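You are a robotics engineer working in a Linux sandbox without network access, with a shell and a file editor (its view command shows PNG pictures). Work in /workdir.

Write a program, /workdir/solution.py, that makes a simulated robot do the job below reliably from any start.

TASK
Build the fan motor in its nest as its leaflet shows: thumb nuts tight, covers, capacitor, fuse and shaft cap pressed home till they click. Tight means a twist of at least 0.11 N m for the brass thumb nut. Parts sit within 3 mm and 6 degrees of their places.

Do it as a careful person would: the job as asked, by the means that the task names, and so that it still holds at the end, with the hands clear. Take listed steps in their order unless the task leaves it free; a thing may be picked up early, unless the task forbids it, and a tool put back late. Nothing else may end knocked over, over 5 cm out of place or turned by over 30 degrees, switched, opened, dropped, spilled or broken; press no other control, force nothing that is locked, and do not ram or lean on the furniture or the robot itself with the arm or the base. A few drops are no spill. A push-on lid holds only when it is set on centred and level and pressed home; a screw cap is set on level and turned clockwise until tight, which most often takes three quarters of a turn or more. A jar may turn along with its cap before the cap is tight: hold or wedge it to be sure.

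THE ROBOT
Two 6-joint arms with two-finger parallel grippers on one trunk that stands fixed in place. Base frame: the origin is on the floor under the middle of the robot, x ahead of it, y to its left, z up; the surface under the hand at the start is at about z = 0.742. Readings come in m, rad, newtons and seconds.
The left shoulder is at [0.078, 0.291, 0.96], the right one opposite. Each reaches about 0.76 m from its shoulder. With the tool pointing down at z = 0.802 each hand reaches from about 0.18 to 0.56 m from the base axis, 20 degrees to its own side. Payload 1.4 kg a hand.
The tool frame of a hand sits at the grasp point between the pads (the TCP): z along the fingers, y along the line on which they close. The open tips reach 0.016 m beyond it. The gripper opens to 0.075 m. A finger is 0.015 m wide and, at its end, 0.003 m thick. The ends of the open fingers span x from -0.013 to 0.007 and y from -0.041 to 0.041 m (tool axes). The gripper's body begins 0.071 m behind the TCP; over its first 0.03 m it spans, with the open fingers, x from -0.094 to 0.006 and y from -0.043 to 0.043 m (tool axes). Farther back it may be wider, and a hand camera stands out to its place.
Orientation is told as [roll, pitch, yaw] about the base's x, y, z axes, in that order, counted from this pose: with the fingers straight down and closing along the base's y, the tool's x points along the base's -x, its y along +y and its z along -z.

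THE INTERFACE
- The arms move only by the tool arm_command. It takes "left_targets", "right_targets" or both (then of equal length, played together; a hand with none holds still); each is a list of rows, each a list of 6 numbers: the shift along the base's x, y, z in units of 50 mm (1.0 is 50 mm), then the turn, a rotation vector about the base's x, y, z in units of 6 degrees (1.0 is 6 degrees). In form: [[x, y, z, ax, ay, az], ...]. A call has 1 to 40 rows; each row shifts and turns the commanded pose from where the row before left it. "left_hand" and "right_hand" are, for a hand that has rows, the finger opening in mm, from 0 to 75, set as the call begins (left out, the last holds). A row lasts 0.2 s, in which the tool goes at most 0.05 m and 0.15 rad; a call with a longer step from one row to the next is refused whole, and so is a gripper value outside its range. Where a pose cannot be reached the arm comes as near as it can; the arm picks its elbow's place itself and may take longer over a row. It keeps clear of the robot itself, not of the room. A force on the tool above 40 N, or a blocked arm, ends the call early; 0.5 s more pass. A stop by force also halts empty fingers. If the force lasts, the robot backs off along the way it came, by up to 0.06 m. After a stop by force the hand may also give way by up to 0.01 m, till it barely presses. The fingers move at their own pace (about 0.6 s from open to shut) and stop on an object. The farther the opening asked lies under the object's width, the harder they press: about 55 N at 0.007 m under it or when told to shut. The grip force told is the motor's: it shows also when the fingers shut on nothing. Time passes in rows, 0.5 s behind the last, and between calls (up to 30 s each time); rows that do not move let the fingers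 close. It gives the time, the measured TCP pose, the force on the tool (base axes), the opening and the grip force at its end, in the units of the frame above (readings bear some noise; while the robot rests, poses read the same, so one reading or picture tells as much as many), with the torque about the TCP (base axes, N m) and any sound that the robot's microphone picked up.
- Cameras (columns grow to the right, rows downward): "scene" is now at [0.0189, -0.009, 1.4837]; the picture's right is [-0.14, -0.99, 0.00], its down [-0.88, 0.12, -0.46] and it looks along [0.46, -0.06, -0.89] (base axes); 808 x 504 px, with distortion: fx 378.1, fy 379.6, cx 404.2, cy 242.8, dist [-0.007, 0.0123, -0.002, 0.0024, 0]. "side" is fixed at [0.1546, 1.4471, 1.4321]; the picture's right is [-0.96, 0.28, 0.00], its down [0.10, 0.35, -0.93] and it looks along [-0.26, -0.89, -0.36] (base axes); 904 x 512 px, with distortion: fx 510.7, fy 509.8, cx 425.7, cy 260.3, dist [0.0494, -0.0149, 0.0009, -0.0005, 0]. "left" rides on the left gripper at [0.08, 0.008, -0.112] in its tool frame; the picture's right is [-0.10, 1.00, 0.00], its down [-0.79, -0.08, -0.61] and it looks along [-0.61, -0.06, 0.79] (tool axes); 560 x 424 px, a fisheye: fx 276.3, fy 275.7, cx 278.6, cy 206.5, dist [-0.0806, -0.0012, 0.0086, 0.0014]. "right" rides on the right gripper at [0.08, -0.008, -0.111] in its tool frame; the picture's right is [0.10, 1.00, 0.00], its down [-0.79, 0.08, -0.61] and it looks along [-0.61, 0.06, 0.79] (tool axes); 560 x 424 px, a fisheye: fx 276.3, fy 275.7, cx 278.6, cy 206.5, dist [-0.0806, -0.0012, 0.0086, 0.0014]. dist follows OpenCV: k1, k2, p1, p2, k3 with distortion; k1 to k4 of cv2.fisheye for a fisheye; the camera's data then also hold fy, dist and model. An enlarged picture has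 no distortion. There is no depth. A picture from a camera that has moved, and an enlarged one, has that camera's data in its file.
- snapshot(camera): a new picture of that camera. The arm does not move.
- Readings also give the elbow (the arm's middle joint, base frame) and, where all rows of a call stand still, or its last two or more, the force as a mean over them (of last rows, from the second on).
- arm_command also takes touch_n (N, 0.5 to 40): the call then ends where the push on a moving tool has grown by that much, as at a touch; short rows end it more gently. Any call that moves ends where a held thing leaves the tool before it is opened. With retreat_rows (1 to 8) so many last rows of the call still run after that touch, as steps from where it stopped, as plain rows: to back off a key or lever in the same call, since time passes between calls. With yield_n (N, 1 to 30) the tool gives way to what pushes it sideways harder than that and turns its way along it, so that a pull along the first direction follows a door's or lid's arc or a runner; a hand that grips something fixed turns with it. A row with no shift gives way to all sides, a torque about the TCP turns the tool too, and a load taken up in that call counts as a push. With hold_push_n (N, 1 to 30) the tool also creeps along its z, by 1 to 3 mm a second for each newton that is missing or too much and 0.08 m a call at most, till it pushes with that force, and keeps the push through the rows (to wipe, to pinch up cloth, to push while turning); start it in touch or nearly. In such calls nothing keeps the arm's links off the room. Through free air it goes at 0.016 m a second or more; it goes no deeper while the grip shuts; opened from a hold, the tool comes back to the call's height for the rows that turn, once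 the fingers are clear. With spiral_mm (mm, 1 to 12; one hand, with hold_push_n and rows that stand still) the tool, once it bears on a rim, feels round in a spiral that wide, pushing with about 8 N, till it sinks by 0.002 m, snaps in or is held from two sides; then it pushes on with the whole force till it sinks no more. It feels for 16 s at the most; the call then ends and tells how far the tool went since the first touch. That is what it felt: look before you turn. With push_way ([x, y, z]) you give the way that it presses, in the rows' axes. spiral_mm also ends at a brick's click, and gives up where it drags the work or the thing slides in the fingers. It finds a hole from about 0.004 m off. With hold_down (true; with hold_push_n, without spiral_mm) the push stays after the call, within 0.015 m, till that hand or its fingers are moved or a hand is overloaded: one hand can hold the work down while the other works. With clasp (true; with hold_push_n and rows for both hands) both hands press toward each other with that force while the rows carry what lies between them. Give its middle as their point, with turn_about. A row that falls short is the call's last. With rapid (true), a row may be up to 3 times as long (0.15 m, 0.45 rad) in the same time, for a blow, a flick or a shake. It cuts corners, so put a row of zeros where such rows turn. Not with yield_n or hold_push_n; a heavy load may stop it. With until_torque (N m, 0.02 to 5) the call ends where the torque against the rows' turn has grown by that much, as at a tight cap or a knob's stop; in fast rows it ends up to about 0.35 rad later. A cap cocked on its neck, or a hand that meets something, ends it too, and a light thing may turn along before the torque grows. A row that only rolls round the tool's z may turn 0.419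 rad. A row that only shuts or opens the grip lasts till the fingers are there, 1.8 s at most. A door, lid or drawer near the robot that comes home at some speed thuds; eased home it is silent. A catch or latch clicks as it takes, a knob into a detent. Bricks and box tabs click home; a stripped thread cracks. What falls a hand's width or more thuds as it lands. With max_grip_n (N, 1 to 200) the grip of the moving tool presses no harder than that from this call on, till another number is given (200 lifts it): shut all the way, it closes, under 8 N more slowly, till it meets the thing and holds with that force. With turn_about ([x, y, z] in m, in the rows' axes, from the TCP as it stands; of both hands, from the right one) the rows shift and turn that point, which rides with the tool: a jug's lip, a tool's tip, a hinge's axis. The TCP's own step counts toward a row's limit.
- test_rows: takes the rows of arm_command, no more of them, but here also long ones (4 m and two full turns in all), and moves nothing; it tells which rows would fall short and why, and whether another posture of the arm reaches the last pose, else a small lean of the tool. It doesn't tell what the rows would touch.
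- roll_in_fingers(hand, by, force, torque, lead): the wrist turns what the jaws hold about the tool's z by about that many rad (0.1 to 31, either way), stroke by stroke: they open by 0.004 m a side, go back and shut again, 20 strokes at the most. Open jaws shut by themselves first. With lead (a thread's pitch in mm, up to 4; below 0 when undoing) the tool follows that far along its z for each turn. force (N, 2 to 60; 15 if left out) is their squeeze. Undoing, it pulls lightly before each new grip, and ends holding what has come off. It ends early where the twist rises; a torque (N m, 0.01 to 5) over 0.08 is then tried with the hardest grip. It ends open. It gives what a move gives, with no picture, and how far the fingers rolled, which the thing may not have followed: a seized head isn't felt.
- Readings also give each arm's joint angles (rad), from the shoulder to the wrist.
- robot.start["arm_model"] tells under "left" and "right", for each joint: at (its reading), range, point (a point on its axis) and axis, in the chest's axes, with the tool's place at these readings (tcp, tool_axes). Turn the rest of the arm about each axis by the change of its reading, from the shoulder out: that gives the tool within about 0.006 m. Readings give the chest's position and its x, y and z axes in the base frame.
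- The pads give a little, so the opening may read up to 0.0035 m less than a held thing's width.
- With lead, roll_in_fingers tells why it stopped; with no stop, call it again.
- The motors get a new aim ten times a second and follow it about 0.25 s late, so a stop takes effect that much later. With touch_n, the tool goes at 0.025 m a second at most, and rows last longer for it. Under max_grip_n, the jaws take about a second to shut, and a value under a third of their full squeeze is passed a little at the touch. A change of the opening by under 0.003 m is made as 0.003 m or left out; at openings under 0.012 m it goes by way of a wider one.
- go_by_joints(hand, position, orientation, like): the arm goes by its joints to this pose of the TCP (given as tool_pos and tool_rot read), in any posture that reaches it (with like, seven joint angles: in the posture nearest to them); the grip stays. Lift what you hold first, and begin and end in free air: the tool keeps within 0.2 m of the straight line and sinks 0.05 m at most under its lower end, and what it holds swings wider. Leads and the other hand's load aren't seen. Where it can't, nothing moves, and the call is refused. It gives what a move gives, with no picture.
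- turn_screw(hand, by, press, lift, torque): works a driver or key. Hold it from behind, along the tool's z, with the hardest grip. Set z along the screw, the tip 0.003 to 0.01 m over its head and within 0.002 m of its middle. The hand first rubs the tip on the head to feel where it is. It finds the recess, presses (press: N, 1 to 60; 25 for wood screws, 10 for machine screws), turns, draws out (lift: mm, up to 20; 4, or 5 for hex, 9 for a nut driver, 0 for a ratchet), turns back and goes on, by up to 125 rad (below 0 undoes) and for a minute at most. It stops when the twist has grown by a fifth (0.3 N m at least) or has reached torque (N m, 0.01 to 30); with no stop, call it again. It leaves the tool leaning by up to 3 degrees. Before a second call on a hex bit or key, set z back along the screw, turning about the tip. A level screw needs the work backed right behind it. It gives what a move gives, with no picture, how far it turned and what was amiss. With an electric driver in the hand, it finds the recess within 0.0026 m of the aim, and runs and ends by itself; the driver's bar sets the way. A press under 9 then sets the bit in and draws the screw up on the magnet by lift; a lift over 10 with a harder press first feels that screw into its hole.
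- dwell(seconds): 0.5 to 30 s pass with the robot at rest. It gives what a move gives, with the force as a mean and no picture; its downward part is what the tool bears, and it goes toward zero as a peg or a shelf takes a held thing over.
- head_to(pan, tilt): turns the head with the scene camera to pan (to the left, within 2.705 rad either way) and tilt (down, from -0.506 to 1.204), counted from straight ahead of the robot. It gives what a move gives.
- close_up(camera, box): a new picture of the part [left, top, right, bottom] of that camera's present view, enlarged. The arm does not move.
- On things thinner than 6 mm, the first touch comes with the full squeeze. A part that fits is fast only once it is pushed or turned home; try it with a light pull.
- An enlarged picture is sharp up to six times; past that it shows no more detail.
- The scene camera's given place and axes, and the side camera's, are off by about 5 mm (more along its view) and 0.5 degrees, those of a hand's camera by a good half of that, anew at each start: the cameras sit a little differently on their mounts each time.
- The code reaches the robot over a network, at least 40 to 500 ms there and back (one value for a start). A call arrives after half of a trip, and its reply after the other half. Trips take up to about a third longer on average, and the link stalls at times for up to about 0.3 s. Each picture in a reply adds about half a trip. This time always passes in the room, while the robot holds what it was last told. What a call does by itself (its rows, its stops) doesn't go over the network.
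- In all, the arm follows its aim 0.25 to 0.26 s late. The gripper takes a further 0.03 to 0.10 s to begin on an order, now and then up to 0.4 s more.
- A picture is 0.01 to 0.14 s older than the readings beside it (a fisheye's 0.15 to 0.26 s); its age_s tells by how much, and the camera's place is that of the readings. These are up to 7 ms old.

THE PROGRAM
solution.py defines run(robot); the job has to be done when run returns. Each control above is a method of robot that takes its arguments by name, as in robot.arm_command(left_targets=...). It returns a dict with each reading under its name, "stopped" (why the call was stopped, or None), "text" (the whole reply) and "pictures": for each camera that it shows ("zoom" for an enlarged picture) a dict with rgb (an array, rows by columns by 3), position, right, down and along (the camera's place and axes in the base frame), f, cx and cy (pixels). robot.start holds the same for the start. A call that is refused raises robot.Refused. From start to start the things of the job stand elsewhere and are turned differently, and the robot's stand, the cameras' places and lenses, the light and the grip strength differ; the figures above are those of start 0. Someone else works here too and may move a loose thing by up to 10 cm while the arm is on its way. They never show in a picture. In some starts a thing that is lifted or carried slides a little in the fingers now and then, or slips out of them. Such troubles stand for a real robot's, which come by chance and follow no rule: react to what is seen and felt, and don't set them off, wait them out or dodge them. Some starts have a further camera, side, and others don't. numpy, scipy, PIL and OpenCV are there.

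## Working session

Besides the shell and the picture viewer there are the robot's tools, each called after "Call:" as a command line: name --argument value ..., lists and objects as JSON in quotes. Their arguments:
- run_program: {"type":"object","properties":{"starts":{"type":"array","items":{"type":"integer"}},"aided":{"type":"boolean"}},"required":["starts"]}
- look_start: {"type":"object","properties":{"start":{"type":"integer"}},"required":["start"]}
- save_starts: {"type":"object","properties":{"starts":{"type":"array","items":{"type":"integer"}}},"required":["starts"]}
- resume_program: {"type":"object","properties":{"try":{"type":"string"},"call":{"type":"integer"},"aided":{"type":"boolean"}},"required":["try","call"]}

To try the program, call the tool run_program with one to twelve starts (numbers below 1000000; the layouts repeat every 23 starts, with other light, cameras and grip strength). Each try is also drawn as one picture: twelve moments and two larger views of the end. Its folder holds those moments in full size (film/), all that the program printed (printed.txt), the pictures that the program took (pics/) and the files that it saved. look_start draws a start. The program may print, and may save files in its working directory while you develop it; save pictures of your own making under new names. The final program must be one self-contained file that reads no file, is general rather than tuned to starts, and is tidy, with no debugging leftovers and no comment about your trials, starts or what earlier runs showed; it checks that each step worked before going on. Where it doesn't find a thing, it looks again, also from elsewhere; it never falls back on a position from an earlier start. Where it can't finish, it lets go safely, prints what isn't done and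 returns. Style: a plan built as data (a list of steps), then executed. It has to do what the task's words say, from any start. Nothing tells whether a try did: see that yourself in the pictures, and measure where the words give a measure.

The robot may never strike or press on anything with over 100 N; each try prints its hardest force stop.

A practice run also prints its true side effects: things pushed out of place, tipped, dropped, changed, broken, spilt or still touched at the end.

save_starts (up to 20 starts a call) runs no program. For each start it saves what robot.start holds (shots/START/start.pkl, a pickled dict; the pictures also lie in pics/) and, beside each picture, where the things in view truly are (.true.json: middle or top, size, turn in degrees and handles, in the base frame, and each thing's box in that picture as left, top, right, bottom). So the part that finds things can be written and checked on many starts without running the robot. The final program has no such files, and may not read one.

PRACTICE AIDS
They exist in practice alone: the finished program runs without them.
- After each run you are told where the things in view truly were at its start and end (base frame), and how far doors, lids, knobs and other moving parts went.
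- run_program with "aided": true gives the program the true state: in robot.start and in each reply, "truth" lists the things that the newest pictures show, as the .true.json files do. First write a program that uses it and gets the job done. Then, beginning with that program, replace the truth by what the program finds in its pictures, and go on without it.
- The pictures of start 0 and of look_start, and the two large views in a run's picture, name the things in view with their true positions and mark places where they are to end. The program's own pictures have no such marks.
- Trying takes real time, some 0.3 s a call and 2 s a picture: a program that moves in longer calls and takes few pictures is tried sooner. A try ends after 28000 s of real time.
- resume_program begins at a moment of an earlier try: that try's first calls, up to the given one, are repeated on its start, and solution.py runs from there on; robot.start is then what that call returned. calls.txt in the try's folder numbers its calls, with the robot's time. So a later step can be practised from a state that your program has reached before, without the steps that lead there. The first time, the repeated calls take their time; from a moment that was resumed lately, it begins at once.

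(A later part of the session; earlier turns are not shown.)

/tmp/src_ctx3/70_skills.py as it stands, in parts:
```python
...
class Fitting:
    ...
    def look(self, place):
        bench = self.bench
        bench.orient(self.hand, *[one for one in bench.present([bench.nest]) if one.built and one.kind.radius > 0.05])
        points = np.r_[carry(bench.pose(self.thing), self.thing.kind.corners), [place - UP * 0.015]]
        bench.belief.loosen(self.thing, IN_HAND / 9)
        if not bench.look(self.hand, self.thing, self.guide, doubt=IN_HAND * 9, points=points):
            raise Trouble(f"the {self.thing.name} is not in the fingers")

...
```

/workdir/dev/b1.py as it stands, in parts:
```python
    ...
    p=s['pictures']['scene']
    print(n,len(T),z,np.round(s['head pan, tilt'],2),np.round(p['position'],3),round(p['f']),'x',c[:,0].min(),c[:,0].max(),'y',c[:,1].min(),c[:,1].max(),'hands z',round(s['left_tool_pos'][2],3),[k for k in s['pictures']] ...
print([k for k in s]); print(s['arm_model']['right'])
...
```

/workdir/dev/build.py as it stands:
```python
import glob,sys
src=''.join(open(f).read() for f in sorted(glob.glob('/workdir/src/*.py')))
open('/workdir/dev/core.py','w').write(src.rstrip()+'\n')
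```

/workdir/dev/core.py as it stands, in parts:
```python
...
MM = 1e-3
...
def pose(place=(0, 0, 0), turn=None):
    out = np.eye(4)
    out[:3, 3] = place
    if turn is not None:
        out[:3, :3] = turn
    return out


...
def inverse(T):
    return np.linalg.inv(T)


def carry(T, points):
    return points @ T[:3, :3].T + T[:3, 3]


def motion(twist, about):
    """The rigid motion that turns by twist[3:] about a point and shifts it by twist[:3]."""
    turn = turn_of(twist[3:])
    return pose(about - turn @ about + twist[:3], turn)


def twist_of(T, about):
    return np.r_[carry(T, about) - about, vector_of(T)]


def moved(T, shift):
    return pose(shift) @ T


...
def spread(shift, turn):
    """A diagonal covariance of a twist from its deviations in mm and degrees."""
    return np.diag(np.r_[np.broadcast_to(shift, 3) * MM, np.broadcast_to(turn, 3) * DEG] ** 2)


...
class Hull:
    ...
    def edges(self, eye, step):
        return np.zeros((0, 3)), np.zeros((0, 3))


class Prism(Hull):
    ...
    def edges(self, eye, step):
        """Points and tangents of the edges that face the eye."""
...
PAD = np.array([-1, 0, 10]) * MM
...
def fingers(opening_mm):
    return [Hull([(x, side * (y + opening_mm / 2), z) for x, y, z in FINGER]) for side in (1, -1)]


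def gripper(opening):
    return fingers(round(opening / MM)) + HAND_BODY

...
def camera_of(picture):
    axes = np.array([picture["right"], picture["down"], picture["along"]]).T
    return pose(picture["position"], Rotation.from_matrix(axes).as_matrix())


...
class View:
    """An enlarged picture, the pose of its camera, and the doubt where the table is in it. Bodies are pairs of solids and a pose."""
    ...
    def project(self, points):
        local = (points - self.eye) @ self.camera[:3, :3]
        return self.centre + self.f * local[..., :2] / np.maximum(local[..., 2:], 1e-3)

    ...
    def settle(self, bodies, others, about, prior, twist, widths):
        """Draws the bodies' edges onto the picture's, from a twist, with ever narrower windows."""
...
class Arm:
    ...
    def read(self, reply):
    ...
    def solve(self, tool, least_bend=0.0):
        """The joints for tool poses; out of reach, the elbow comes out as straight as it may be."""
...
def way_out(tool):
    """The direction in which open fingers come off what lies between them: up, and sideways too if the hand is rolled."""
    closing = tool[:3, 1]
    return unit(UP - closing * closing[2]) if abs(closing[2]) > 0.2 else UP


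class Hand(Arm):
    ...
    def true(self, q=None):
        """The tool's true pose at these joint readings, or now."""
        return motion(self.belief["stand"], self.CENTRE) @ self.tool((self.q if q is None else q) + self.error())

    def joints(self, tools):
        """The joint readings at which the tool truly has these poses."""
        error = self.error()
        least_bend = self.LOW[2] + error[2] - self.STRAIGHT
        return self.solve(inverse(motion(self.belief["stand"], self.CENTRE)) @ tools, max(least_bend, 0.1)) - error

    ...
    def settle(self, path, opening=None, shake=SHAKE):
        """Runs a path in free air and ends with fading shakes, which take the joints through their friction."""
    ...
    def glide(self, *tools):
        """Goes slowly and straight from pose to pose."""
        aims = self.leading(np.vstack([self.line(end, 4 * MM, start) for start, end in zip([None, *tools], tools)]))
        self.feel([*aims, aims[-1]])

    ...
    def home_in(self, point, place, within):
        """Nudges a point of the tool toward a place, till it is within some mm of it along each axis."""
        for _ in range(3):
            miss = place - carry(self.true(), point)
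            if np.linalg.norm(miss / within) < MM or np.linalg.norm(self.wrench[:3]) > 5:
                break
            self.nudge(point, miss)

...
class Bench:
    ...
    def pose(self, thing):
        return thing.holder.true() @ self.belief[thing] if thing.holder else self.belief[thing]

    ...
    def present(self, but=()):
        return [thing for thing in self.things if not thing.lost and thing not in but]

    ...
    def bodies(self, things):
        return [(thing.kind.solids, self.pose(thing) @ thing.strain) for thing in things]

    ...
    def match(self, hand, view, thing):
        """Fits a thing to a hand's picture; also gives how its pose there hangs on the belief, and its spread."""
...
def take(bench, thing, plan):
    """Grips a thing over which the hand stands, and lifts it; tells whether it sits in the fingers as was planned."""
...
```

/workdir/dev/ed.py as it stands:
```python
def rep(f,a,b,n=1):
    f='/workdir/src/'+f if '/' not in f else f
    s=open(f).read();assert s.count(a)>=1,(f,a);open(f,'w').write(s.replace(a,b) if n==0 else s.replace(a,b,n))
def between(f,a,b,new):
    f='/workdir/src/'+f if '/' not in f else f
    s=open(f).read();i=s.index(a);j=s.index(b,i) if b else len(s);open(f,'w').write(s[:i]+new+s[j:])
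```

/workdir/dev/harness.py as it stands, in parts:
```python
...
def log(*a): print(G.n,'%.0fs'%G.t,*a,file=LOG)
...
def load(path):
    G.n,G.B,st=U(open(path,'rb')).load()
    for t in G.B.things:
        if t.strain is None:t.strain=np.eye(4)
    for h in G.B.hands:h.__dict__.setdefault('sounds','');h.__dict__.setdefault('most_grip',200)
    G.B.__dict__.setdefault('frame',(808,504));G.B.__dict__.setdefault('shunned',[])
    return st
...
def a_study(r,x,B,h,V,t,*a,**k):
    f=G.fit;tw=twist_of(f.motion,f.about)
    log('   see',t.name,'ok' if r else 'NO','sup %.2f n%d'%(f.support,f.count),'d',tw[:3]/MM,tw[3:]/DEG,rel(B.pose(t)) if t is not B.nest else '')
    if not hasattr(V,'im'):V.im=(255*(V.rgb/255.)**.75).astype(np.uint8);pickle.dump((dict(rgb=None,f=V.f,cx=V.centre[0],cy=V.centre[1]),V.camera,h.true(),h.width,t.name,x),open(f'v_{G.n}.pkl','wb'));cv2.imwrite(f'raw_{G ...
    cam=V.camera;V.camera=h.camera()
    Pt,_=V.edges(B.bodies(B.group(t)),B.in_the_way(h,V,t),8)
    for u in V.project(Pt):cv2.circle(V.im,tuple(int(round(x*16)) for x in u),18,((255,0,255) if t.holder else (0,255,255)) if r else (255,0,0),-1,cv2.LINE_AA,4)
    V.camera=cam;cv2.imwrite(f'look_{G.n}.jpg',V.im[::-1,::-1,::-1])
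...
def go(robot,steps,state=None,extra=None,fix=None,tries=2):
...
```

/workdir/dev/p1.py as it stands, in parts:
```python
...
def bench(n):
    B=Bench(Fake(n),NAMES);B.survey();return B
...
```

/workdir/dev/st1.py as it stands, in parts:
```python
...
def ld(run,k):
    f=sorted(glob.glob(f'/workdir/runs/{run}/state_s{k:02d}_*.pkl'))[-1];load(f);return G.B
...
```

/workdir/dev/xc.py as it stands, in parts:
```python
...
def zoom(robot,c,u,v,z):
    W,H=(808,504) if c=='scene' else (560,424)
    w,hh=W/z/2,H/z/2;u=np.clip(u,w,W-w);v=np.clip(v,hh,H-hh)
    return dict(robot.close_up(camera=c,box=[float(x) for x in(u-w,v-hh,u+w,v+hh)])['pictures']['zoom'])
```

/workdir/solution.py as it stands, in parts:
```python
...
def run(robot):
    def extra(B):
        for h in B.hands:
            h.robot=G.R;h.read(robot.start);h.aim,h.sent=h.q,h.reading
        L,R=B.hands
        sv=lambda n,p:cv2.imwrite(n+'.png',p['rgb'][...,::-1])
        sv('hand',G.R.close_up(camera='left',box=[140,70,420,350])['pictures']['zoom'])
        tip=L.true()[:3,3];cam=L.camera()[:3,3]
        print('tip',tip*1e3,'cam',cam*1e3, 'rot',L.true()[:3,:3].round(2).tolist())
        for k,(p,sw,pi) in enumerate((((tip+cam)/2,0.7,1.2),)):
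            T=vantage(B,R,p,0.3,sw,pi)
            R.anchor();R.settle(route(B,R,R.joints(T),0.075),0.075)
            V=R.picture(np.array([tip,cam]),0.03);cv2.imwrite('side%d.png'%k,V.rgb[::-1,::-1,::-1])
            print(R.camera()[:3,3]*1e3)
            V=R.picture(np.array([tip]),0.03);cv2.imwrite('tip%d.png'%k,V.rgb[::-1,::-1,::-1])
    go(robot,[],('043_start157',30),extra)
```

View /workdir/pics/a.png

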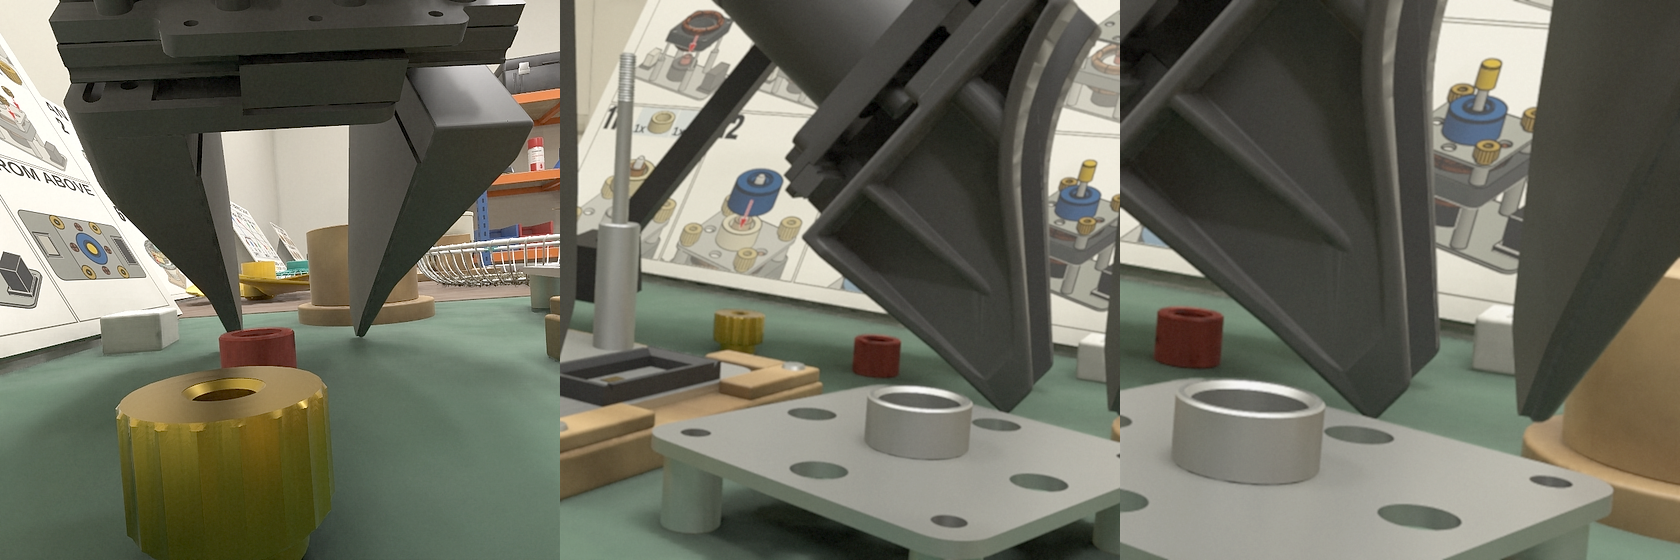

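```bash
cd /workdir; ls runs/044_start157/pics; sed -n 1,241p src/30_vision.py
```

```text
062_zoom.json
062_zoom.png
067_zoom.json
067_zoom.png
068_zoom.json
068_zoom.png

# ---------------------------------------------------------------- fitting solids to a picture

def camera_of(picture):
    axes = np.array([picture["right"], picture["down"], picture["along"]]).T
    return pose(picture["position"], Rotation.from_matrix(axes).as_matrix())


def in_sight(eye, points, bodies):
    """Which points no body hides from the eye."""
    seen = np.ones(len(points), bool)
    for solids, T in bodies:
        back = inverse(T)
        start, local = carry(back, eye), carry(back, points)
        for solid in solids:
            seen[seen] = ~solid.hides(start, local[seen], 0.9 * MM)
    return seen


class View:
    """An enlarged picture, the pose of its camera, and the doubt where the table is in it. Bodies are pairs of solids and a pose."""

    TONES = np.array([[0.33, 0.34, 0.33], [0.9, -0.9, 0.0], [0.35, 0.35, -0.7]], np.float32)
    RIM = 48

    def __init__(self, picture, camera, doubt=spread(0, 0)):
        self.rgb, self.f = picture["rgb"], picture["f"]
        self.centre = np.array([picture["cx"], picture["cy"]])
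        self.size = np.array(self.rgb.shape[1::-1])
        self.camera, self.doubt = camera, doubt
        exposure = np.float32(np.clip(95 / (np.median(self.rgb[::4, ::4].mean(-1)) + 1), 0.9, 2))
        self.tones = cv2.GaussianBlur(self.rgb * exposure, (0, 0), 1.0) @ self.TONES.T
        self.responses = {}

    @property
    def eye(self):
        return self.camera[:3, 3]

    def depth(self, points):
        return (points - self.eye) @ self.camera[:3, 2]

    def project(self, points):
        local = (points - self.eye) @ self.camera[:3, :3]
        return self.centre + self.f * local[..., :2] / np.maximum(local[..., 2:], 1e-3)

    def holds(self, pixels, margin=0):
        return ((pixels > margin) & (pixels < self.size - 1 - margin)).all(-1)

    def onto_level(self, pixels, z):
        rays = np.concatenate([(pixels - self.centre) / self.f, np.ones_like(pixels[..., :1])], -1)
        rays = rays @ self.camera[:3, :3].T
        return self.eye + rays * (z - self.eye[2]) / rays[..., 2:]

    @staticmethod
    def sample(image, pixels):
        grid = pixels.astype(np.float32).reshape(len(pixels), -1, 2)
        out = cv2.remap(image, grid, None, cv2.INTER_LINEAR, borderMode=cv2.BORDER_REPLICATE)
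        return out.reshape(pixels.shape[:-1] + image.shape[2:])

    def visible(self, points, bodies):
        seen = self.holds(self.project(points), 4)
        seen[seen] = in_sight(self.eye, points[seen], bodies)
        return seen

    def silhouette(self, bodies):
        mask = np.zeros(self.rgb.shape[:2], np.uint8)
        for solids, T in bodies:
            for solid in solids:
                corners = carry(T, solid.corners)
                corners = corners[self.depth(corners) > 0.01]
                if len(corners) > 2:
                    cv2.fillConvexPoly(mask, cv2.convexHull(self.project(corners).round().astype(np.int32)), 1)
        return mask

    def marked(self, kind, T, others):
        """How well the picture bears out the kind's marks, if it has this pose."""
        score = 0.0
        for mark in kind.marks:
            pairs = carry(T, mark.pairs * MM)
            weight = min(1, 2.5 * T[:3, :3] @ mark.normal @ unit(self.eye - pairs[0].mean(0)) - 0.5)
            seen = weight > 0 and self.visible(pairs[0], others)
            if np.mean(seen) > 0.5:
                a, b = self.sample(self.tones, self.project(pairs[:, seen]))[..., 0]
                contrast = np.percentile(np.abs(a - b) / (np.maximum(a, b) + 20), 85)
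                score += weight * mark.sign * np.log(np.clip(contrast / mark.level, 0.3, 4))
        return score

    def right_way_round(self, kind, T, others, lead=0.0):
        """Of the ways in which a marked thing could rest within the same outline, the one that its marks show, and by what lead."""
        ways = 4 if kind.square else 2
        turned = [kind.turned_over(T, 2 * np.pi * k / ways) for k in range(ways)]
        fits = [self.fit([(kind.solids, one)], others, carry(T, kind.middle), spread(2, 2), 4 * MM) for one in turned]
        scores = np.array([self.marked(kind, fit.motion @ one, others) + 5 * fit.support for fit, one in zip(fits, turned)])
        scores[0] += lead
        return turned[scores.argmax()] if scores.argmax() else T, np.ptp(np.sort(scores)[-2:])

    def edges(self, bodies, others=(), gap=7):
        """Points and tangents of the visible edges of the bodies, some `gap` pixels apart."""
        points, tangents = [np.zeros((0, 3))], [np.zeros((0, 3))]
        for solids, T in bodies:
            eye = carry(inverse(T), self.eye)
            for solid in solids:
                step = gap * max(np.linalg.norm(solid.middle - eye), 0.05) / self.f
                p, t = solid.edges(eye, min(step, max(4 * MM, solid.radius / 4)))
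                points.append(carry(T, p))
                tangents.append(t @ T[:3, :3].T)
        points, tangents = np.vstack(points), np.vstack(tangents)
        seen = self.visible(points, [*bodies, *others])
        return points[seen], tangents[seen]

    def normals(self, points, tangents):
        pixels = self.project(points)
        along = unit(self.project(points + 1e-4 * tangents) - pixels)
        return pixels, along @ np.array([[0, 1], [-1, 0]])

    def crossings(self, pixels, normals, reach):
        """Offsets and weights of the picture's edges along each normal."""
        steps = np.arange(-reach - 2, reach + 3)
        along = normals @ np.array([[0, -1], [1, 0]])
        grid = (pixels[:, None, None] + steps[None, :, None, None] * normals[:, None, None]
                + np.array([-2.5, 0, 2.5])[None, None, :, None] * along[:, None, None])
        strip = self.sample(self.tones, grid)
        profile = strip.mean(2)
        slope = np.linalg.norm(profile[:, 2:] - profile[:, :-2], axis=-1) / 2
        sideways = np.linalg.norm(strip[:, 2:-2, 2] - strip[:, 2:-2, 0], axis=-1) / 5
        left, mid, right = slope[:, :-2], slope[:, 1:-1], slope[:, 2:]
        peak = (mid > left) & (mid >= right)
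        offsets = steps[2:-2] + np.where(peak, (right - left) / np.maximum(2 * (2 * mid - left - right), 1e-6), 0)
        weights = peak * mid ** 2 / (mid ** 2 + 3.0 ** 2 + (3 * sideways) ** 2) * (mid / (mid + 6)) ** 0.5
        return offsets, weights

    def slopes(self, shrink):
        """The products xx, xy and yy of the picture's slopes, after shrinking it by a whole factor."""
        w, h = self.size // shrink
        products = np.zeros((3, h, w), np.float32)
        for k in range(3):
            tone = cv2.resize(self.tones[:h * shrink, :w * shrink, k], (w, h), interpolation=cv2.INTER_AREA)
            dx, dy = (cv2.Sobel(tone, cv2.CV_32F, order, 1 - order, scale=1 / 8) for order in (1, 0))
            for product, a, b in zip(products, (dx, dx, dy), (dx, dy, dy)):
                product += a * b
        return products

    def response(self, shrink):
        """Edge strength in eight directions on the shrunk picture."""
        if shrink not in self.responses:
            xx, xy, yy = self.slopes(shrink)
            ways = spin(2, np.arange(8) * np.pi / 8)[:, :2, 0].tolist()
            maps = (((a * a * xx + 2 * a * b * xy + b * b * yy) / (xx + yy + 16)) ** 3 for a, b in ways)
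            self.responses[shrink] = [np.pad(np.int8(np.rint(127 * (m - 0.7 * cv2.blur(m, (9, 9))))), self.RIM) for m in maps]
        return self.responses[shrink]

    def shifts(self, bodies, others, about, prior, reach, count=3):
        """The best few twists, pure shifts within reach, that lay the edges on the picture's; with scores."""
        points, tangents = self.edges(bodies, others, 8)
        if len(points) < 8:
            return [(0.0, np.zeros(6))]
        scale = np.median(self.depth(points)) / self.f
        shrink = int(np.clip(round(reach / scale / 16), 1, 5))
        r = min(int(reach / scale / shrink) + 1, self.RIM - 1)
        pixels, normals = self.normals(points, tangents)
        maps = self.response(shrink)
        bins = np.round(heading(normals.T) / (np.pi / 8)).astype(int) % 8
        score = np.zeros((2 * r + 1, 2 * r + 1), np.float32)
        for (u, v), b in zip(((pixels + 0.5) / shrink).astype(int) + self.RIM - r, bins):
            score += maps[b][v:v + 2 * r + 1, u:u + 2 * r + 1]
        rows, cols = np.nonzero(score == cv2.dilate(score, np.ones((5, 5))))
        order = np.argsort(-score[rows, cols])[:count]
        ray = (about - self.eye) / self.depth(about)
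        across = self.camera[:3, :2] - np.outer(self.camera[:3, 2], ray @ self.camera[:3, :2])
        blend = prior[:3, :3] @ across @ np.linalg.inv(across.T @ prior[:3, :3] @ across) * scale * shrink
        return [(score[v, u] / len(points) ** 0.7, np.r_[blend @ [u - r, v - r], 0, 0, 0])
                for v, u in zip(rows[order], cols[order]) if score[v, u] >= min(0.6 * score.max(), score.max())]

    def settle(self, bodies, others, about, prior, twist, widths):
        """Draws the bodies' edges onto the picture's, from a twist, with ever narrower windows."""
        information = np.linalg.inv(prior)
        for width in widths:
            start = motion(twist, about)
            points, tangents = self.edges([(s, start @ T) for s, T in bodies], others)
            if len(points) < 8:
                return Fit(np.eye(4), about, np.zeros((6, 6)), 0.0, 0)
            pixels, normals = self.normals(points, tangents)
            offsets, weights = self.crossings(pixels, normals, int(3 * width) + 2)
            local = (points - self.eye) @ self.camera[:3, :3]
            pull = np.c_[normals, -(normals * local[:, :2]).sum(1) / local[:, 2]] * self.f / local[:, 2:]
            pull = pull @ self.camera[:3, :3].T
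            rates = np.c_[pull, np.cross(points - about - twist[:3], pull)]
            step = np.zeros(6)
            for _ in range(5):
                match = weights * np.exp(-0.5 * ((offsets - (rates @ step)[:, None]) / width) ** 2)
                total = match.sum(1)
                trust = total / (total + 0.15) * min(1, 60 / len(points)) ** 0.5 / max(width, 1) ** 2
                aim = (match * offsets).sum(1) / np.maximum(total, 1e-9)
                gain = rates.T @ (rates * trust[:, None])
                step = np.linalg.solve(gain + information, rates.T @ (trust * aim) - information @ twist)
            twist = twist_of(motion(step, about + twist[:3]) @ start, about)
        return Fit(motion(twist, about), about, gain, float(np.minimum(total / 0.5, 1).mean()), len(points))

    def fit(self, bodies, others, about, prior, search=0.0):
        """The rigid motion, with covariance `prior` about a point, that fits the bodies to the picture."""
        starts = [np.zeros(6)]
        if search:
            ray, scored = unit(about - self.eye), []
            for way in (np.r_[ray, 0, 0, 0], np.r_[0, 0, 0, ray]):
                step = 1.3 * prior @ way / np.sqrt(way @ prior @ way)
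                starts += [step, -step]
            for start in starts:
                tried = [(solids, motion(start, about) @ T) for solids, T in bodies]
                scored += [(score, start + shift)
                           for score, shift in self.shifts(tried, others, about + start[:3], prior, search, 2)]
            starts = [start for _, start in sorted(scored, key=lambda one: -one[0])[:3]]
        fits = [self.settle(bodies, others, about, prior, start, (6, 4, 2.5, 1.6, 1.1)) for start in starts]
        return max(fits, key=lambda fit: fit.support * fit.count ** 0.3)

    def resting_fits(self, kind, pixel, others, attitudes, reach):
        """The support and the pose of some good fits of a kind on the table near a pixel, at any turn."""
        fits = []
        for attitude in attitudes:
            place = self.onto_level(pixel, carry(kind.resting((0, 0), 0, attitude), kind.bulk.middle)[2])
            level = attitude in (LYING, ON_EDGE)
            prior = self.doubt + (spread((10, 10, 2), 9) if level and kind.height > 0.1 else spread((10, 10, 0.3), (0.2, 0.2, 8)))
            period = 2 * np.pi / (max(kind.turns, 1) if not level else 1 if len(kind.solids) > 1 else 2)
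            step, tries = np.clip(0.005 / kind.radius, 5 * DEG, 15 * DEG), []
            for yaw in np.arange(0, period, step) if level or kind.turns else [0.0]:
                T = kind.resting(place, yaw, attitude)
                score, twist = self.shifts([(kind.solids, T)], others, place, prior, reach, 1)[0]
                tries.append((score, moved(T, twist[:3])))
            for _, T in sorted(tries, key=lambda one: -one[0])[:3]:
                fit = self.fit([(kind.solids, T)], others, carry(T, kind.bulk.middle), prior)
                fits.append((fit.support, fit.motion @ T))
        return fits


@dataclass
class Fit:
    motion: np.ndarray
    about: np.ndarray
    gain: np.ndarray
    support: float
    count: int
```

```bash
cd /workdir/dev; cat > f1.py <<'E'
from st1 import *
import json
B=ld('043_start157',3);L=B.hands[0]
d='/workdir/runs/044_start157/pics/'
j=json.load(open(d+'062_zoom.json'));print({k:v for k,v in j.items()})
rgb=cv2.imread(d+'062_zoom.png')[...,::-1].copy();pic=dict(j,rgb=rgb)
cam_read=camera_of(pic)
first=json.load(open('/workdir/runs/043_start157/pics/000_left.json'))
import pickle
st=pickle.load(open('/workdir/shots/19/start.pkl','rb'))
# reading from camera
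from scipy.spatial.transform import Rotation as Ro
mount=B.belief[L.mount]
tool=pose([.7203,.148,.7675],Ro.from_matrix([[-0.54, 0.52, 0.67], [0.32, 0.86, -0.4], [-0.78, 0.0, -0.63]]).as_matrix())
V=View(pic,tool@mount)
near=[t for t in B.present() if t.name in('nut','spacer','stand') and np.linalg.norm(B.pose(t)[:2,3]-[.7,.15])<.11]
for t in near:print(t.name,B.pose(t)[:3,3]*1e3)
im=(255*(rgb/255.)**.7).astype(np.uint8)
for t in near:
    T=B.pose(t);f=V.fit(B.bodies([t]),[],carry(T,t.kind.middle),spread(6,2),12*MM)
    print(t.name,f.support,f.count,twist_of(f.motion,f.about)*np.r_[1e3,1e3,1e3,57,57,57])
    for u in V.project(V.edges([(t.kind.solids,f.motion@T)])[0]):cv2.circle(im,tuple(int(x) for x in u),2,(255,0,255),-1)
for s in fingers(38):
    for u in V.project(carry(tool,s.corners[:7])):cv2.circle(im,tuple(int(x) for x in u),3,(0,255,255),-1)
cv2.imwrite('/workdir/pics/a.png',im[::-1,::-1,::-1])
E
python f1.py
```

```text
{'position': [0.6032, 0.2245, 0.7703], 'right': [0.5844, 0.8011, 0.1291], 'down': [-0.0074, -0.1538, 0.9881], 'along': [0.8114, -0.5784, -0.0839], 'f': 421.7, 'cx': 276.0, 'cy': 270.6, 'age_s': 0.184}
spacer [690.  176.9 742. ]
nut [645.8 206.5 742. ]
stand [762.   70.9 741.9]
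spacer 0.5153117492139159 109 [ 8.9 -0.9  8.3  0.5 -1.3 -0. ]
nut 0.31608782900211085 126 [3.5 2.9 6.9 1.9 4.6 0. ]
stand 0.7014816413726571 172 [ 3.4  3.9 10.  -0.5 -0.8 -0. ]
```

View /workdir/pics/a.png

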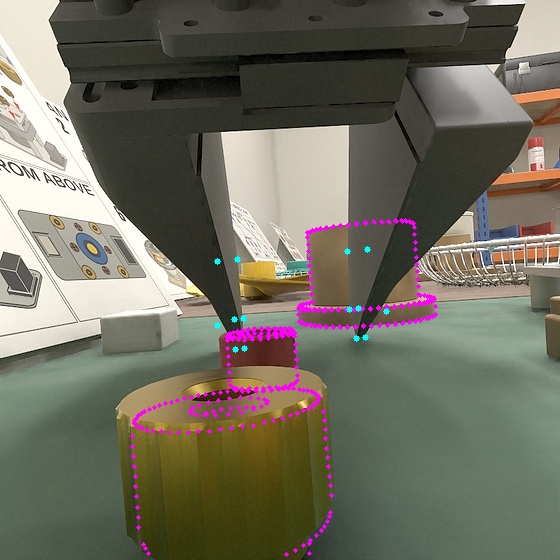

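```bash
cd /workdir/dev; cat > f1.py <<'E'
from st1 import *
import json,pickle
B=ld('043_start157',3);L=B.hands[0]
d='/workdir/runs/044_start157/pics/'
j=json.load(open(d+'062_zoom.json'))
rgb=cv2.imread(d+'062_zoom.png')[...,::-1].copy();pic=dict(j,rgb=rgb)
st=pickle.load(open('/workdir/shots/19/start.pkl','rb'))
rd=pose(st['left_tool_pos'],Rotation.from_euler('xyz',st['left_tool_rot']).as_matrix()@DOWN)
m0=inverse(rd)@camera_of(st['pictures']['left']);print(m0[:3,3]*1e3,B.belief[L.mount][:3,3]*1e3)
mount=B.belief[L.mount]
reading=camera_of(pic)@inverse(m0);q=L.solve(reading);tool=L.true(q);print('q',q.round(3).tolist(),'tool',tool[:3,3]*1e3)
near=[t for t in B.present() if t.name in('nut','spacer','stand') and np.linalg.norm(B.pose(t)[:2,3]-[.7,.15])<.11]
def joint(V,tool,bodies,name):
    f=V.fit(bodies,[(gripper(.038)[:3],tool)],tool[:3,3],spread(8,2),15*MM)
    T=inverse(f.motion)@tool
    print(name,'sup %.2f'%f.support,f.count,twist_of(inverse(f.motion),tool[:3,3])*np.r_[1e3,1e3,1e3,57,57,57],'tool',T[:3,3]*1e3,'tips z',(carry(T,FINGERTIPS)[:,2]-TABLE_Z)*1e3,'cam z',(carry(T,HAND_BODY[-1].corners)[:,2].min()-TABLE_Z)*1e3)
    im=(255*(V.rgb/255.)**.7).astype(np.uint8)
    for u in V.project(V.edges([(s,f.motion@P) for s,P in bodies])[0]):cv2.circle(im,tuple(int(x) for x in u),1,(255,0,255),-1)
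    for s in fingers(38):
        for u in V.project(carry(tool,s.corners[:7])):cv2.circle(im,tuple(int(x) for x in u),2,(0,255,255),-1)
    return cv2.resize(im[::-1,::-1,::-1],(700,700))
a=joint(View(pic,tool@mount),tool,B.bodies(near),'down')
p,cam,tl,w,name,x=pickle.load(open('/workdir/runs/043_start157/v_39.pkl','rb'))
p['rgb']=cv2.imread('/workdir/runs/043_start157/raw_39.png')[...,::-1].copy()
print('look 39 tool',tl[:3,3]*1e3,'fuse',x[:3,3]*1e3)
b=joint(View(p,cam),tl,B.bodies(near)+[(KINDS['fuse'].solids,x)],'look39')
cv2.imwrite('/workdir/pics/a.png',np.hstack([a,b]))
E
python f1.py
```

```text
[  80.3    7.7 -111.3] [  77.7   12.3 -107.8]
q [-0.192, 1.422, -0.982, 0.321, -0.235, 0.297] tool [720.8 148.4 767.6]
down sup 0.44 338 [-2.6 -3.3 -8.1  0.8  1.5 -1. ] tool [718.2 145.2 759.4] tips z [ 2.1 11.2] cam z 17.353079450308726
look 39 tool [695.5 164.3 827.8] fuse [716.6 152.  749. ]
look39 sup 0.76 575 [-1.2  0.8 -0.3 -0.2 -0.4 -0.1] tool [694.3 165.2 827.5] tips z [70.4 79.7] cam z 82.658391524851
```

View /workdir/pics/a.png

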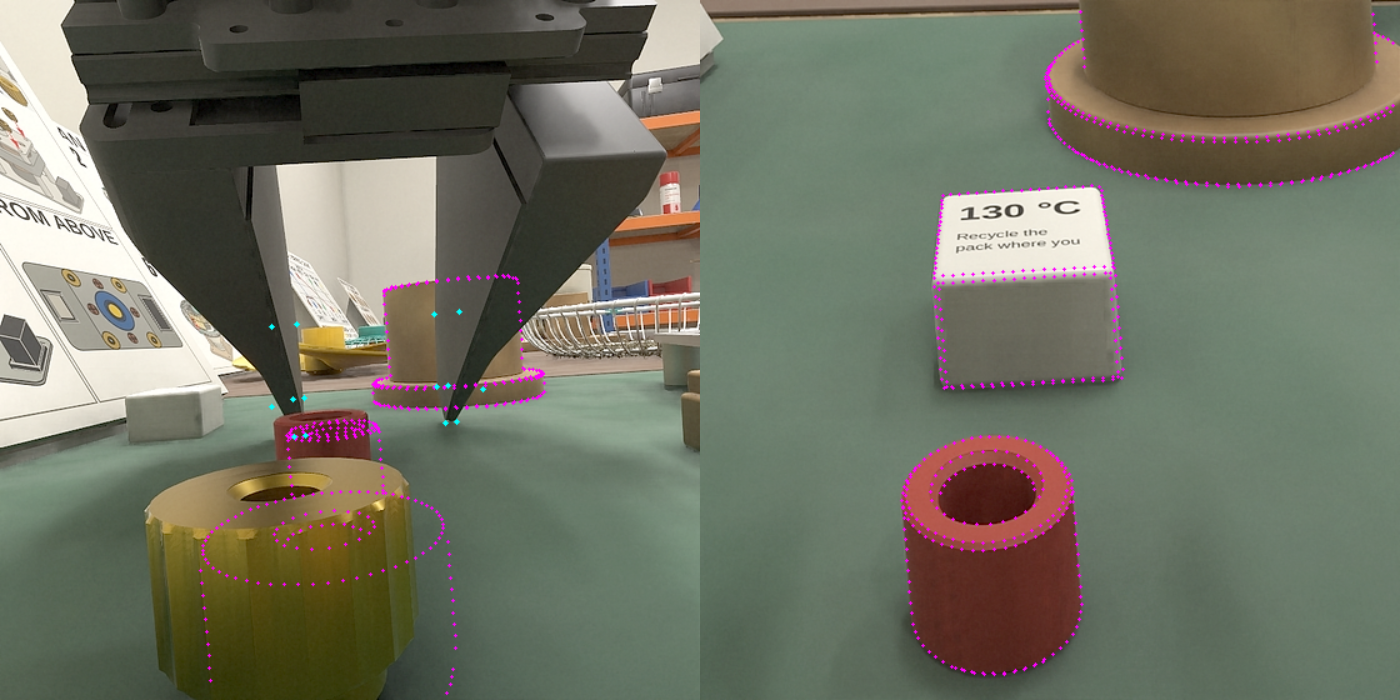

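```bash
cd /workdir/dev; python - <<'E'
s=open('f1.py').read()
s=s.replace("    f=V.fit(bodies,[(gripper(.038)[:3],tool)],tool[:3,3],spread(8,2),15*MM)\n","""    rng=np.random.default_rng(0);fs=[]
    for k in range(60 if name=='down' else 1):
        tw=np.r_[2.6,3.3,9,0,0,0]*MM*(name=='down')+rng.normal(size=6)*np.r_[3*MM,3*MM,3*MM,.01,.015,.015]*(k>0)
        fs.append(V.settle(bodies,[(gripper(.038)[:3],tool)],tool[:3,3],spread(8,2),tw,(10,6,4,2.5,1.6,1.1)))
    f=max(fs,key=lambda f:f.support)
""")
open('f1.py','w').write(s)
E
python f1.py; sed -n 30,46p ../runs/043_start157/calls.txt | tr '\n' ';'
```

```text
[  80.3    7.7 -111.3] [  77.7   12.3 -107.8]
q [-0.192, 1.422, -0.982, 0.321, -0.235, 0.297] tool [720.8 148.4 767.6]
down sup 0.78 343 [-2.  -5.2 -9.7  0.1  0.4 -0.1] tool [718.8 143.3 757.9] tips z [ 0.7 10.1] cam z 12.567955277896115
look 39 tool [695.5 164.3 827.8] fuse [716.6 152.  749. ]
look39 sup 0.76 575 [-1.2  0.8 -0.3 -0.2 -0.4 -0.1] tool [694.3 165.2 827.5] tips z [70.4 79.7] cam z 82.66044722400012
30 86.0 s close_up;31 94.2 s arm_command;32 95.0 s go_by_joints;33 103.7 s arm_command;34 104.9 s arm_command;35 105.0 s close_up;36 109.6 s arm_command;37 109.8 s close_up;38 114.2 s arm_command;39 114.3 s close_up;40 118.7 s arm_command;41 122.5 s arm_command;42 123.7 s arm_command;43 125.3 s arm_command;44 126.3 s arm_command;45 127.4 s arm_command;46 128.4 s arm_command;
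```

View /workdir/pics/a.png

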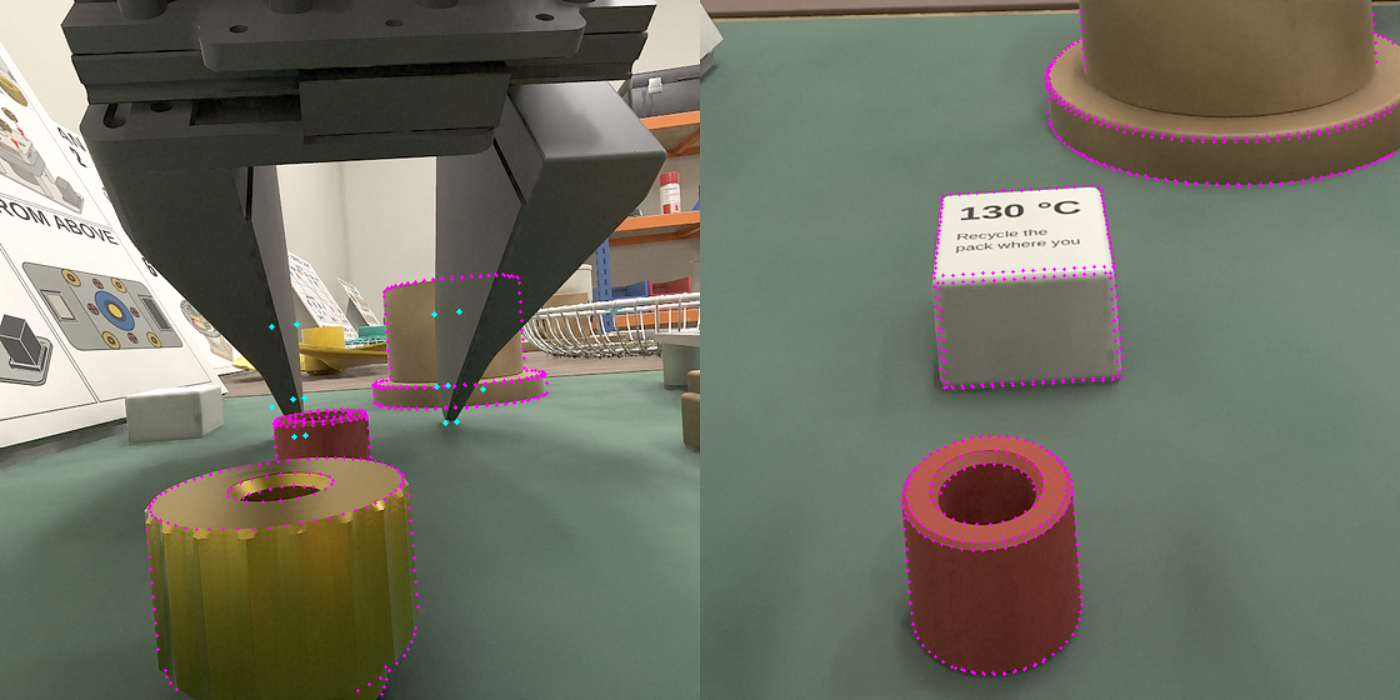

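```bash
cd /workdir/dev; ls ../runs/043_start157/pics | tr '\n' ' '; cat >> f1.py <<'E'
import glob
js=sorted(glob.glob('/workdir/runs/043_start157/pics/*zoom.json'))
fz=[t for t in B.things if t.name=='fuse'][0]
for n in (35,37,39):
    p,cam,tl,w,name,x=pickle.load(open(f'/workdir/runs/043_start157/v_{n}.pkl','rb'))
    p['rgb']=cv2.imread(f'/workdir/runs/043_start157/raw_{n}.png')[...,::-1].copy()
    j=min((json.load(open(f)) for f in js),key=lambda j:abs(j['f']-p['f'])+abs(j['cx']-p['cx']))
    q=L.solve(camera_of(j)@inverse(m0));tool=L.true(q);print(n,'q',q.round(3).tolist(),'s03 tool',tool[:3,3]*1e3,'believed',tl[:3,3]*1e3)
    V=View(p,tool@mount);bodies=B.bodies(near)
    f=V.fit(bodies,[],tool[:3,3],spread(8,2),15*MM);print('   ',f.support,f.count,twist_of(inverse(f.motion),tool[:3,3])*np.r_[1e3,1e3,1e3,57,57,57])
    f2=V.fit([(fz.kind.solids,f.motion@B.pose(fz))],[],B.pose(fz)[:3,3],spread((5,5,.3),(.3,.3,5)),10*MM);print('    fuse',f2.support,(inverse(f.motion)@f2.motion@f.motion@B.pose(fz))[:3,3]*1e3,B.pose(fz)[:3,3]*1e3)
E
python f1.py
```

```text
000_left.json 000_left.png 000_right.json 000_right.png 000_scene.json 000_scene.png 000_side.json 000_side.png 004_zoom.json 004_zoom.png 005_zoom.json 005_zoom.png 006_zoom.json 006_zoom.png 007_zoom.json 007_zoom.png 010_zoom.json 010_zoom.png 014_zoom.json 014_zoom.png 018_zoom.json 018_zoom.png 022_zoom.json 022_zoom.png 024_zoom.json 024_zoom.png 031_zoom.json 031_zoom.png 035_zoom.json 035_zoom.png 039_zoom.json 039_zoom.png 046_zoom.json 046_zoom.png 049_zoom.json 049_zoom.png 051_zoom.json 051_zoom.png 068_zoom.json 068_zoom.png 069_zoom.json 069_zoom.png 070_zoom.json 070_zoom.png 071_zoom.json 071_zoom.png 076_zoom.json 076_zoom.png 088_zoom.json 088_zoom.png 089_zoom.json 089_zoom.png 090_zoom.json 090_zoom.png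 091_zoom.json 091_zoom.png 096_zoom.json 096_zoom.png 098_zoom.json 098_zoom.png 101_zoom.json 101_zoom.png 118_zoom.json 118_zoom.png 119_zoom.json 119_zoom.png 120_zoom.json 120_zoom.png 121_zoom.json 121_zoom.png 126_zoom.json 126_zoom.png 137_zoom.json 137_zoom.png 141_zoom.json 141_zoom.png 149_zoom.json 149_zoom.png 152_zoom.json 152_zoom.png 158_zoom.json 158_zoom.png 163_zoom.json 163_zoom.png 173_zoom.json 173_zoom.png 175_zoom.json 175_zoom.png 182_zoom.json 182_zoom.png 185_zoom.json 185_zoom.png 186_zoom.json 186_zoom.png 189_zoom.json 189_zoom.png 190_zoom.json 190_zoom.png 194_zoom.json 194_zoom.png 195_zoom.json 195_zoom.png 197_zoom.json 197_zoom.png 198_zoom.json 198_zoom.png 200_zoom.json 200_zoom.png 201_zoom.json 201_zoom.png 204_zoom.json 204_zoom.png 205_zoom.json 205_zoom.png 212_zoom.json 212_zoom.png 213_zoom.json 213_zoom.png 216_zoom.json 216_zoom.png 228_zoom.json 228_zoom.png 229_zoom.json 229_zoom.png [  80.3    7.7 -111.3] [  77.7   12.3 -107.8]
q [-0.192, 1.422, -0.982, 0.321, -0.235, 0.297] tool [720.8 148.4 767.6]
down sup 0.78 343 [-2.  -5.2 -9.7  0.1  0.4 -0.1] tool [718.8 143.3 757.9] tips z [ 0.7 10.1] cam z 12.567955277896115
look 39 tool [695.5 164.3 827.8] fuse [716.6 152.  749. ]
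look39 sup 0.76 575 [-1.2  0.8 -0.3 -0.2 -0.4 -0.1] tool [694.3 165.2 827.5] tips z [70.4 79.7] cam z 82.66044722400012
35 q [-0.166, 1.154, -0.668, 0.314, -0.265, 0.335] s03 tool [692.8 167.3 818.2] believed [691.2 169.2 814.6]
    0.8539091463368961 408 [-2.9  3.3 -3.8 -0.1  0.2  0.1]
    fuse 0.7053276557117629 [715.5 153.1 749.1] [716.9 153.  749. ]
37 q [-0.177, 1.124, -0.658, 0.3, -0.237, 0.304] s03 tool [696.2 163.  834.5] believed [694.8 164.4 831.1]
    0.8424959674893723 382 [-3.1  2.7 -3.3 -0.1  0.1  0.1]
    fuse 0.661665749062257 [715.6 152.9 749.1] [716.9 153.  749. ]
39 q [-0.175, 1.138, -0.675, 0.306, -0.24, 0.305] s03 tool [697.5 163.3 831.4] believed [695.5 164.3 827.8]
    0.8380267389284688 404 [-3.2  1.8 -3.9 -0.1  0.2 -0. ]
    fuse 0.7316470219738215 [717.4 151.6 748.7] [716.9 153.  749. ]
```

```bash
cd /workdir/dev; cat > g1.py <<'E'
from st1 import *
import re,pickle
rows=[]
for run in sorted(glob.glob('/workdir/runs/04[03]_start*')+glob.glob('/workdir/runs/038_start*')):
    try:B=ld(os.path.basename(run),3)
    except Exception as e:continue
    L=open(run+'/log.txt').read().split('\n');last=None
    for i,l in enumerate(L):
        m=re.match(r'(\d+) \S+\s+see (.*?) (ok|NO) sup',l)
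        if m and m[2]!='nest':last=int(m[1])
        m=re.match(r'(\d+) \S+\s+([lr]) take.grip \d+ tcp \[(.*?)\] F \[(.*?)\] w(\S+)',l)
        if m and last:
            h=B.hands[m[2]=='r'];p,cam,tl,w,name,x=pickle.load(open(f'{run}/v_{last}.pkl','rb'))
            T=tl.copy();T[:3,3]=np.array(m[3].split(),float)*MM;q0,q1=h.joints(tl),h.joints(T)
            d=None
            for l2 in L[i+1:i+5]:
                m2=re.match(r'(\d+) \S+\s+see (.*?) (ok|NO) sup (\S+) n\d+ d \[(.*?)\]',l2)
                if m2:d=np.array(m2[5].split(),float);break
            rows.append((os.path.basename(run),int(m[1]),name,np.linalg.norm(q1-q0),q1[2],d,float(m[5])))
for lo,hi in((0,.12),(.12,.16),(.16,.2),(.2,.25),(.25,.3),(.3,.4),(.4,2)):
    r=[x for x in rows if lo<=x[3]<hi];d=np.array([x[5] for x in r if x[5] is not None and x[2] not in('rotor','stator')])
    print(lo,hi,len(r),'empty',sum(x[6]<3 for x in r),'elbow %.2f'%np.mean([x[4] for x in r]),'dz mean/rms/p90',d[:,2].mean().round(1),d[:,2].std().round(1),np.percentile(np.abs(d[:,2]),90).round(1),'dxy rms/p90',np.sqrt((d[:,:2]**2).sum(1).mean()).round(1),np.percentile(np.linalg.norm(d[:,:2],axis=1),90).round(1))
print([(x[0][4:],x[1],x[2],round(x[3],2),round(x[4],2)) for x in rows if x[6]<3])
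E
python g1.py 2>&1 | tail -12
```

```text
0 0.12 39 empty 0 elbow -0.49 dz mean/rms/p90 0.3 1.1 1.9 dxy rms/p90 1.0 1.6
0.12 0.16 178 empty 0 elbow -0.08 dz mean/rms/p90 -0.2 1.1 1.9 dxy rms/p90 1.2 1.8
0.16 0.2 126 empty 0 elbow 0.14 dz mean/rms/p90 -0.1 1.3 1.8 dxy rms/p90 1.2 2.3
0.2 0.25 52 empty 1 elbow 0.11 dz mean/rms/p90 -0.1 1.4 2.5 dxy rms/p90 1.7 2.6
0.25 0.3 29 empty 1 elbow -0.16 dz mean/rms/p90 0.4 1.3 1.6 dxy rms/p90 1.3 2.2
0.3 0.4 36 empty 0 elbow -0.36 dz mean/rms/p90 1.1 1.7 3.7 dxy rms/p90 1.7 2.4
0.4 2 40 empty 4 elbow -0.26 dz mean/rms/p90 0.8 2.0 2.9 dxy rms/p90 2.1 3.9
[('start129', 368, 'rotor', np.float64(0.47), np.float64(-1.02)), ('start131', 318, 'shaft cap', np.float64(0.65), np.float64(-1.17)), ('start152', 346, 'spacer', np.float64(0.2), np.float64(-0.13)), ('start159', 356, 'spacer', np.float64(0.28), np.float64(-0.86)), ('start157', 47, 'fuse', np.float64(0.46), np.float64(-1.01)), ('start157', 90, 'fuse', np.float64(0.59), np.float64(-1.01))]
```

```bash
cd /workdir
cd dev; python - <<'E'
from ed import *
between('70_skills.py','def take(bench, thing, plan):','    thing.missed += (tool,)','''def descend(bench, thing, plan):
    """Lowers the open fingers round a thing, with another look if the joints have far to go; gives the pose aimed at."""
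    hand, tool, rises = plan.hand, bench.pose(thing) @ plan.grasp, (0.028, 0.014)
    if np.linalg.norm(hand.joints(tool) - hand.q) > 0.25:
        hand.glide(*(moved(tool, way_out(tool) * rise) for rise in (0.032, 0.022)))
        bench.look(hand, thing)
        tool, rises = bench.pose(thing) @ plan.grasp, (0.02, 0.014)
    for rises, within in ((rises, (1.3, 1.3, 4)), ((-2 * MM * plan.rough,), (1.8, 1.8, 1.5))):
        hand.glide(*(moved(tool, way_out(tool) * rise) for rise in rises))
        hand.home_in(PAD, carry(tool, PAD) + way_out(tool) * rises[-1], within)
    return tool


def take(bench, thing, plan):
    """Grips a thing over which the hand stands, and lifts it; tells whether it sits in the fingers as was planned."""
    hand, kind, tool = plan.hand, thing.kind, descend(bench, thing, plan)
''')
E
cd ..; python dev/build.py; cat > solution.py <<'E'
import sys;sys.path.insert(0,'/workdir/dev')
from harness import *
def run(robot):
    go(robot,[3,4],('043_start157',30),tries=3)
E
```

```text
(no output)
```

Call:
resume_program --try "043_start157" --call 30

```text
start 157: the program ran to its end; ended at 251 s after 74 calls; force stops 0; side effects: none; picture: runs/045_start157/film.png
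truly, at the start (base frame, m): stator middle [0.453, 0.304, 0.763], turned 54.0 degrees; rotor middle [0.778, 0.018, 0.809], turned 125.0 degrees; front motor shield middle [0.648, 0.024, 0.756], turned -55.0 degrees; bronze bush middle [0.431, 0.214, 0.752], turned -35.0 degrees; felt ring middle [0.281, 0.205, 0.75], turned 135.0 degrees; red spacer middle [0.682, 0.176, 0.748], turned -28.0 degrees; bronze bush middle [0.431, 0.047, 0.752], turned -85.0 degrees; felt ring middle [0.369, 0.245, 0.75], turned -98.0 degrees; red spacer middle [0.403, 0.003, 0.748], turned 124.0 degrees; brass thumb nut middle [0.638, 0.206, 0.749], turned -12.0 degrees; brass thumb nut middle [0.664, -0.142, 0.749], turned -113.0 degrees; brass thumb nut middle [0.612, -0.136, 0.749], turned 41.0 degrees; brass thumb nut middle [0.435, -0.018, 0.749], turned -52.0 degrees; black bearing cover middle [0.303, 0.134, 0.754], turned -169.0 degrees; blue bearing cover middle [0.459, 0.107, 0.754], turned -2.0 degrees; black capacitor middle [0.545, -0.008, 0.751], turned 151.0 degrees
truly, at the end (base frame, m): stator middle [0.453, 0.304, 0.763], turned 54.0 degrees; rotor middle [0.778, 0.018, 0.809], turned 125.0 degrees; front motor shield middle [0.648, 0.024, 0.756], turned -55.0 degrees; bronze bush middle [0.431, 0.214, 0.752], turned -35.0 degrees; felt ring middle [0.281, 0.205, 0.75], turned 135.0 degrees; red spacer middle [0.682, 0.176, 0.748], turned -28.0 degrees; bronze bush middle [0.431, 0.047, 0.752], turned -85.0 degrees; felt ring middle [0.369, 0.245, 0.75], turned -98.0 degrees; red spacer middle [0.403, 0.003, 0.748], turned 124.0 degrees; brass thumb nut middle [0.638, 0.206, 0.749], turned -12.0 degrees; brass thumb nut middle [0.664, -0.142, 0.749], turned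 -113.0 degrees; brass thumb nut middle [0.612, -0.136, 0.749], turned 41.0 degrees; brass thumb nut middle [0.435, -0.018, 0.749], turned -52.0 degrees; black bearing cover middle [0.303, 0.134, 0.754], turned -169.0 degrees; blue bearing cover middle [0.459, 0.107, 0.754], turned -2.0 degrees; black capacitor middle [0.545, -0.008, 0.751], turned 151.0 degrees
GAVE UP at 3 set the fuse in call 104
done 104 calls
```

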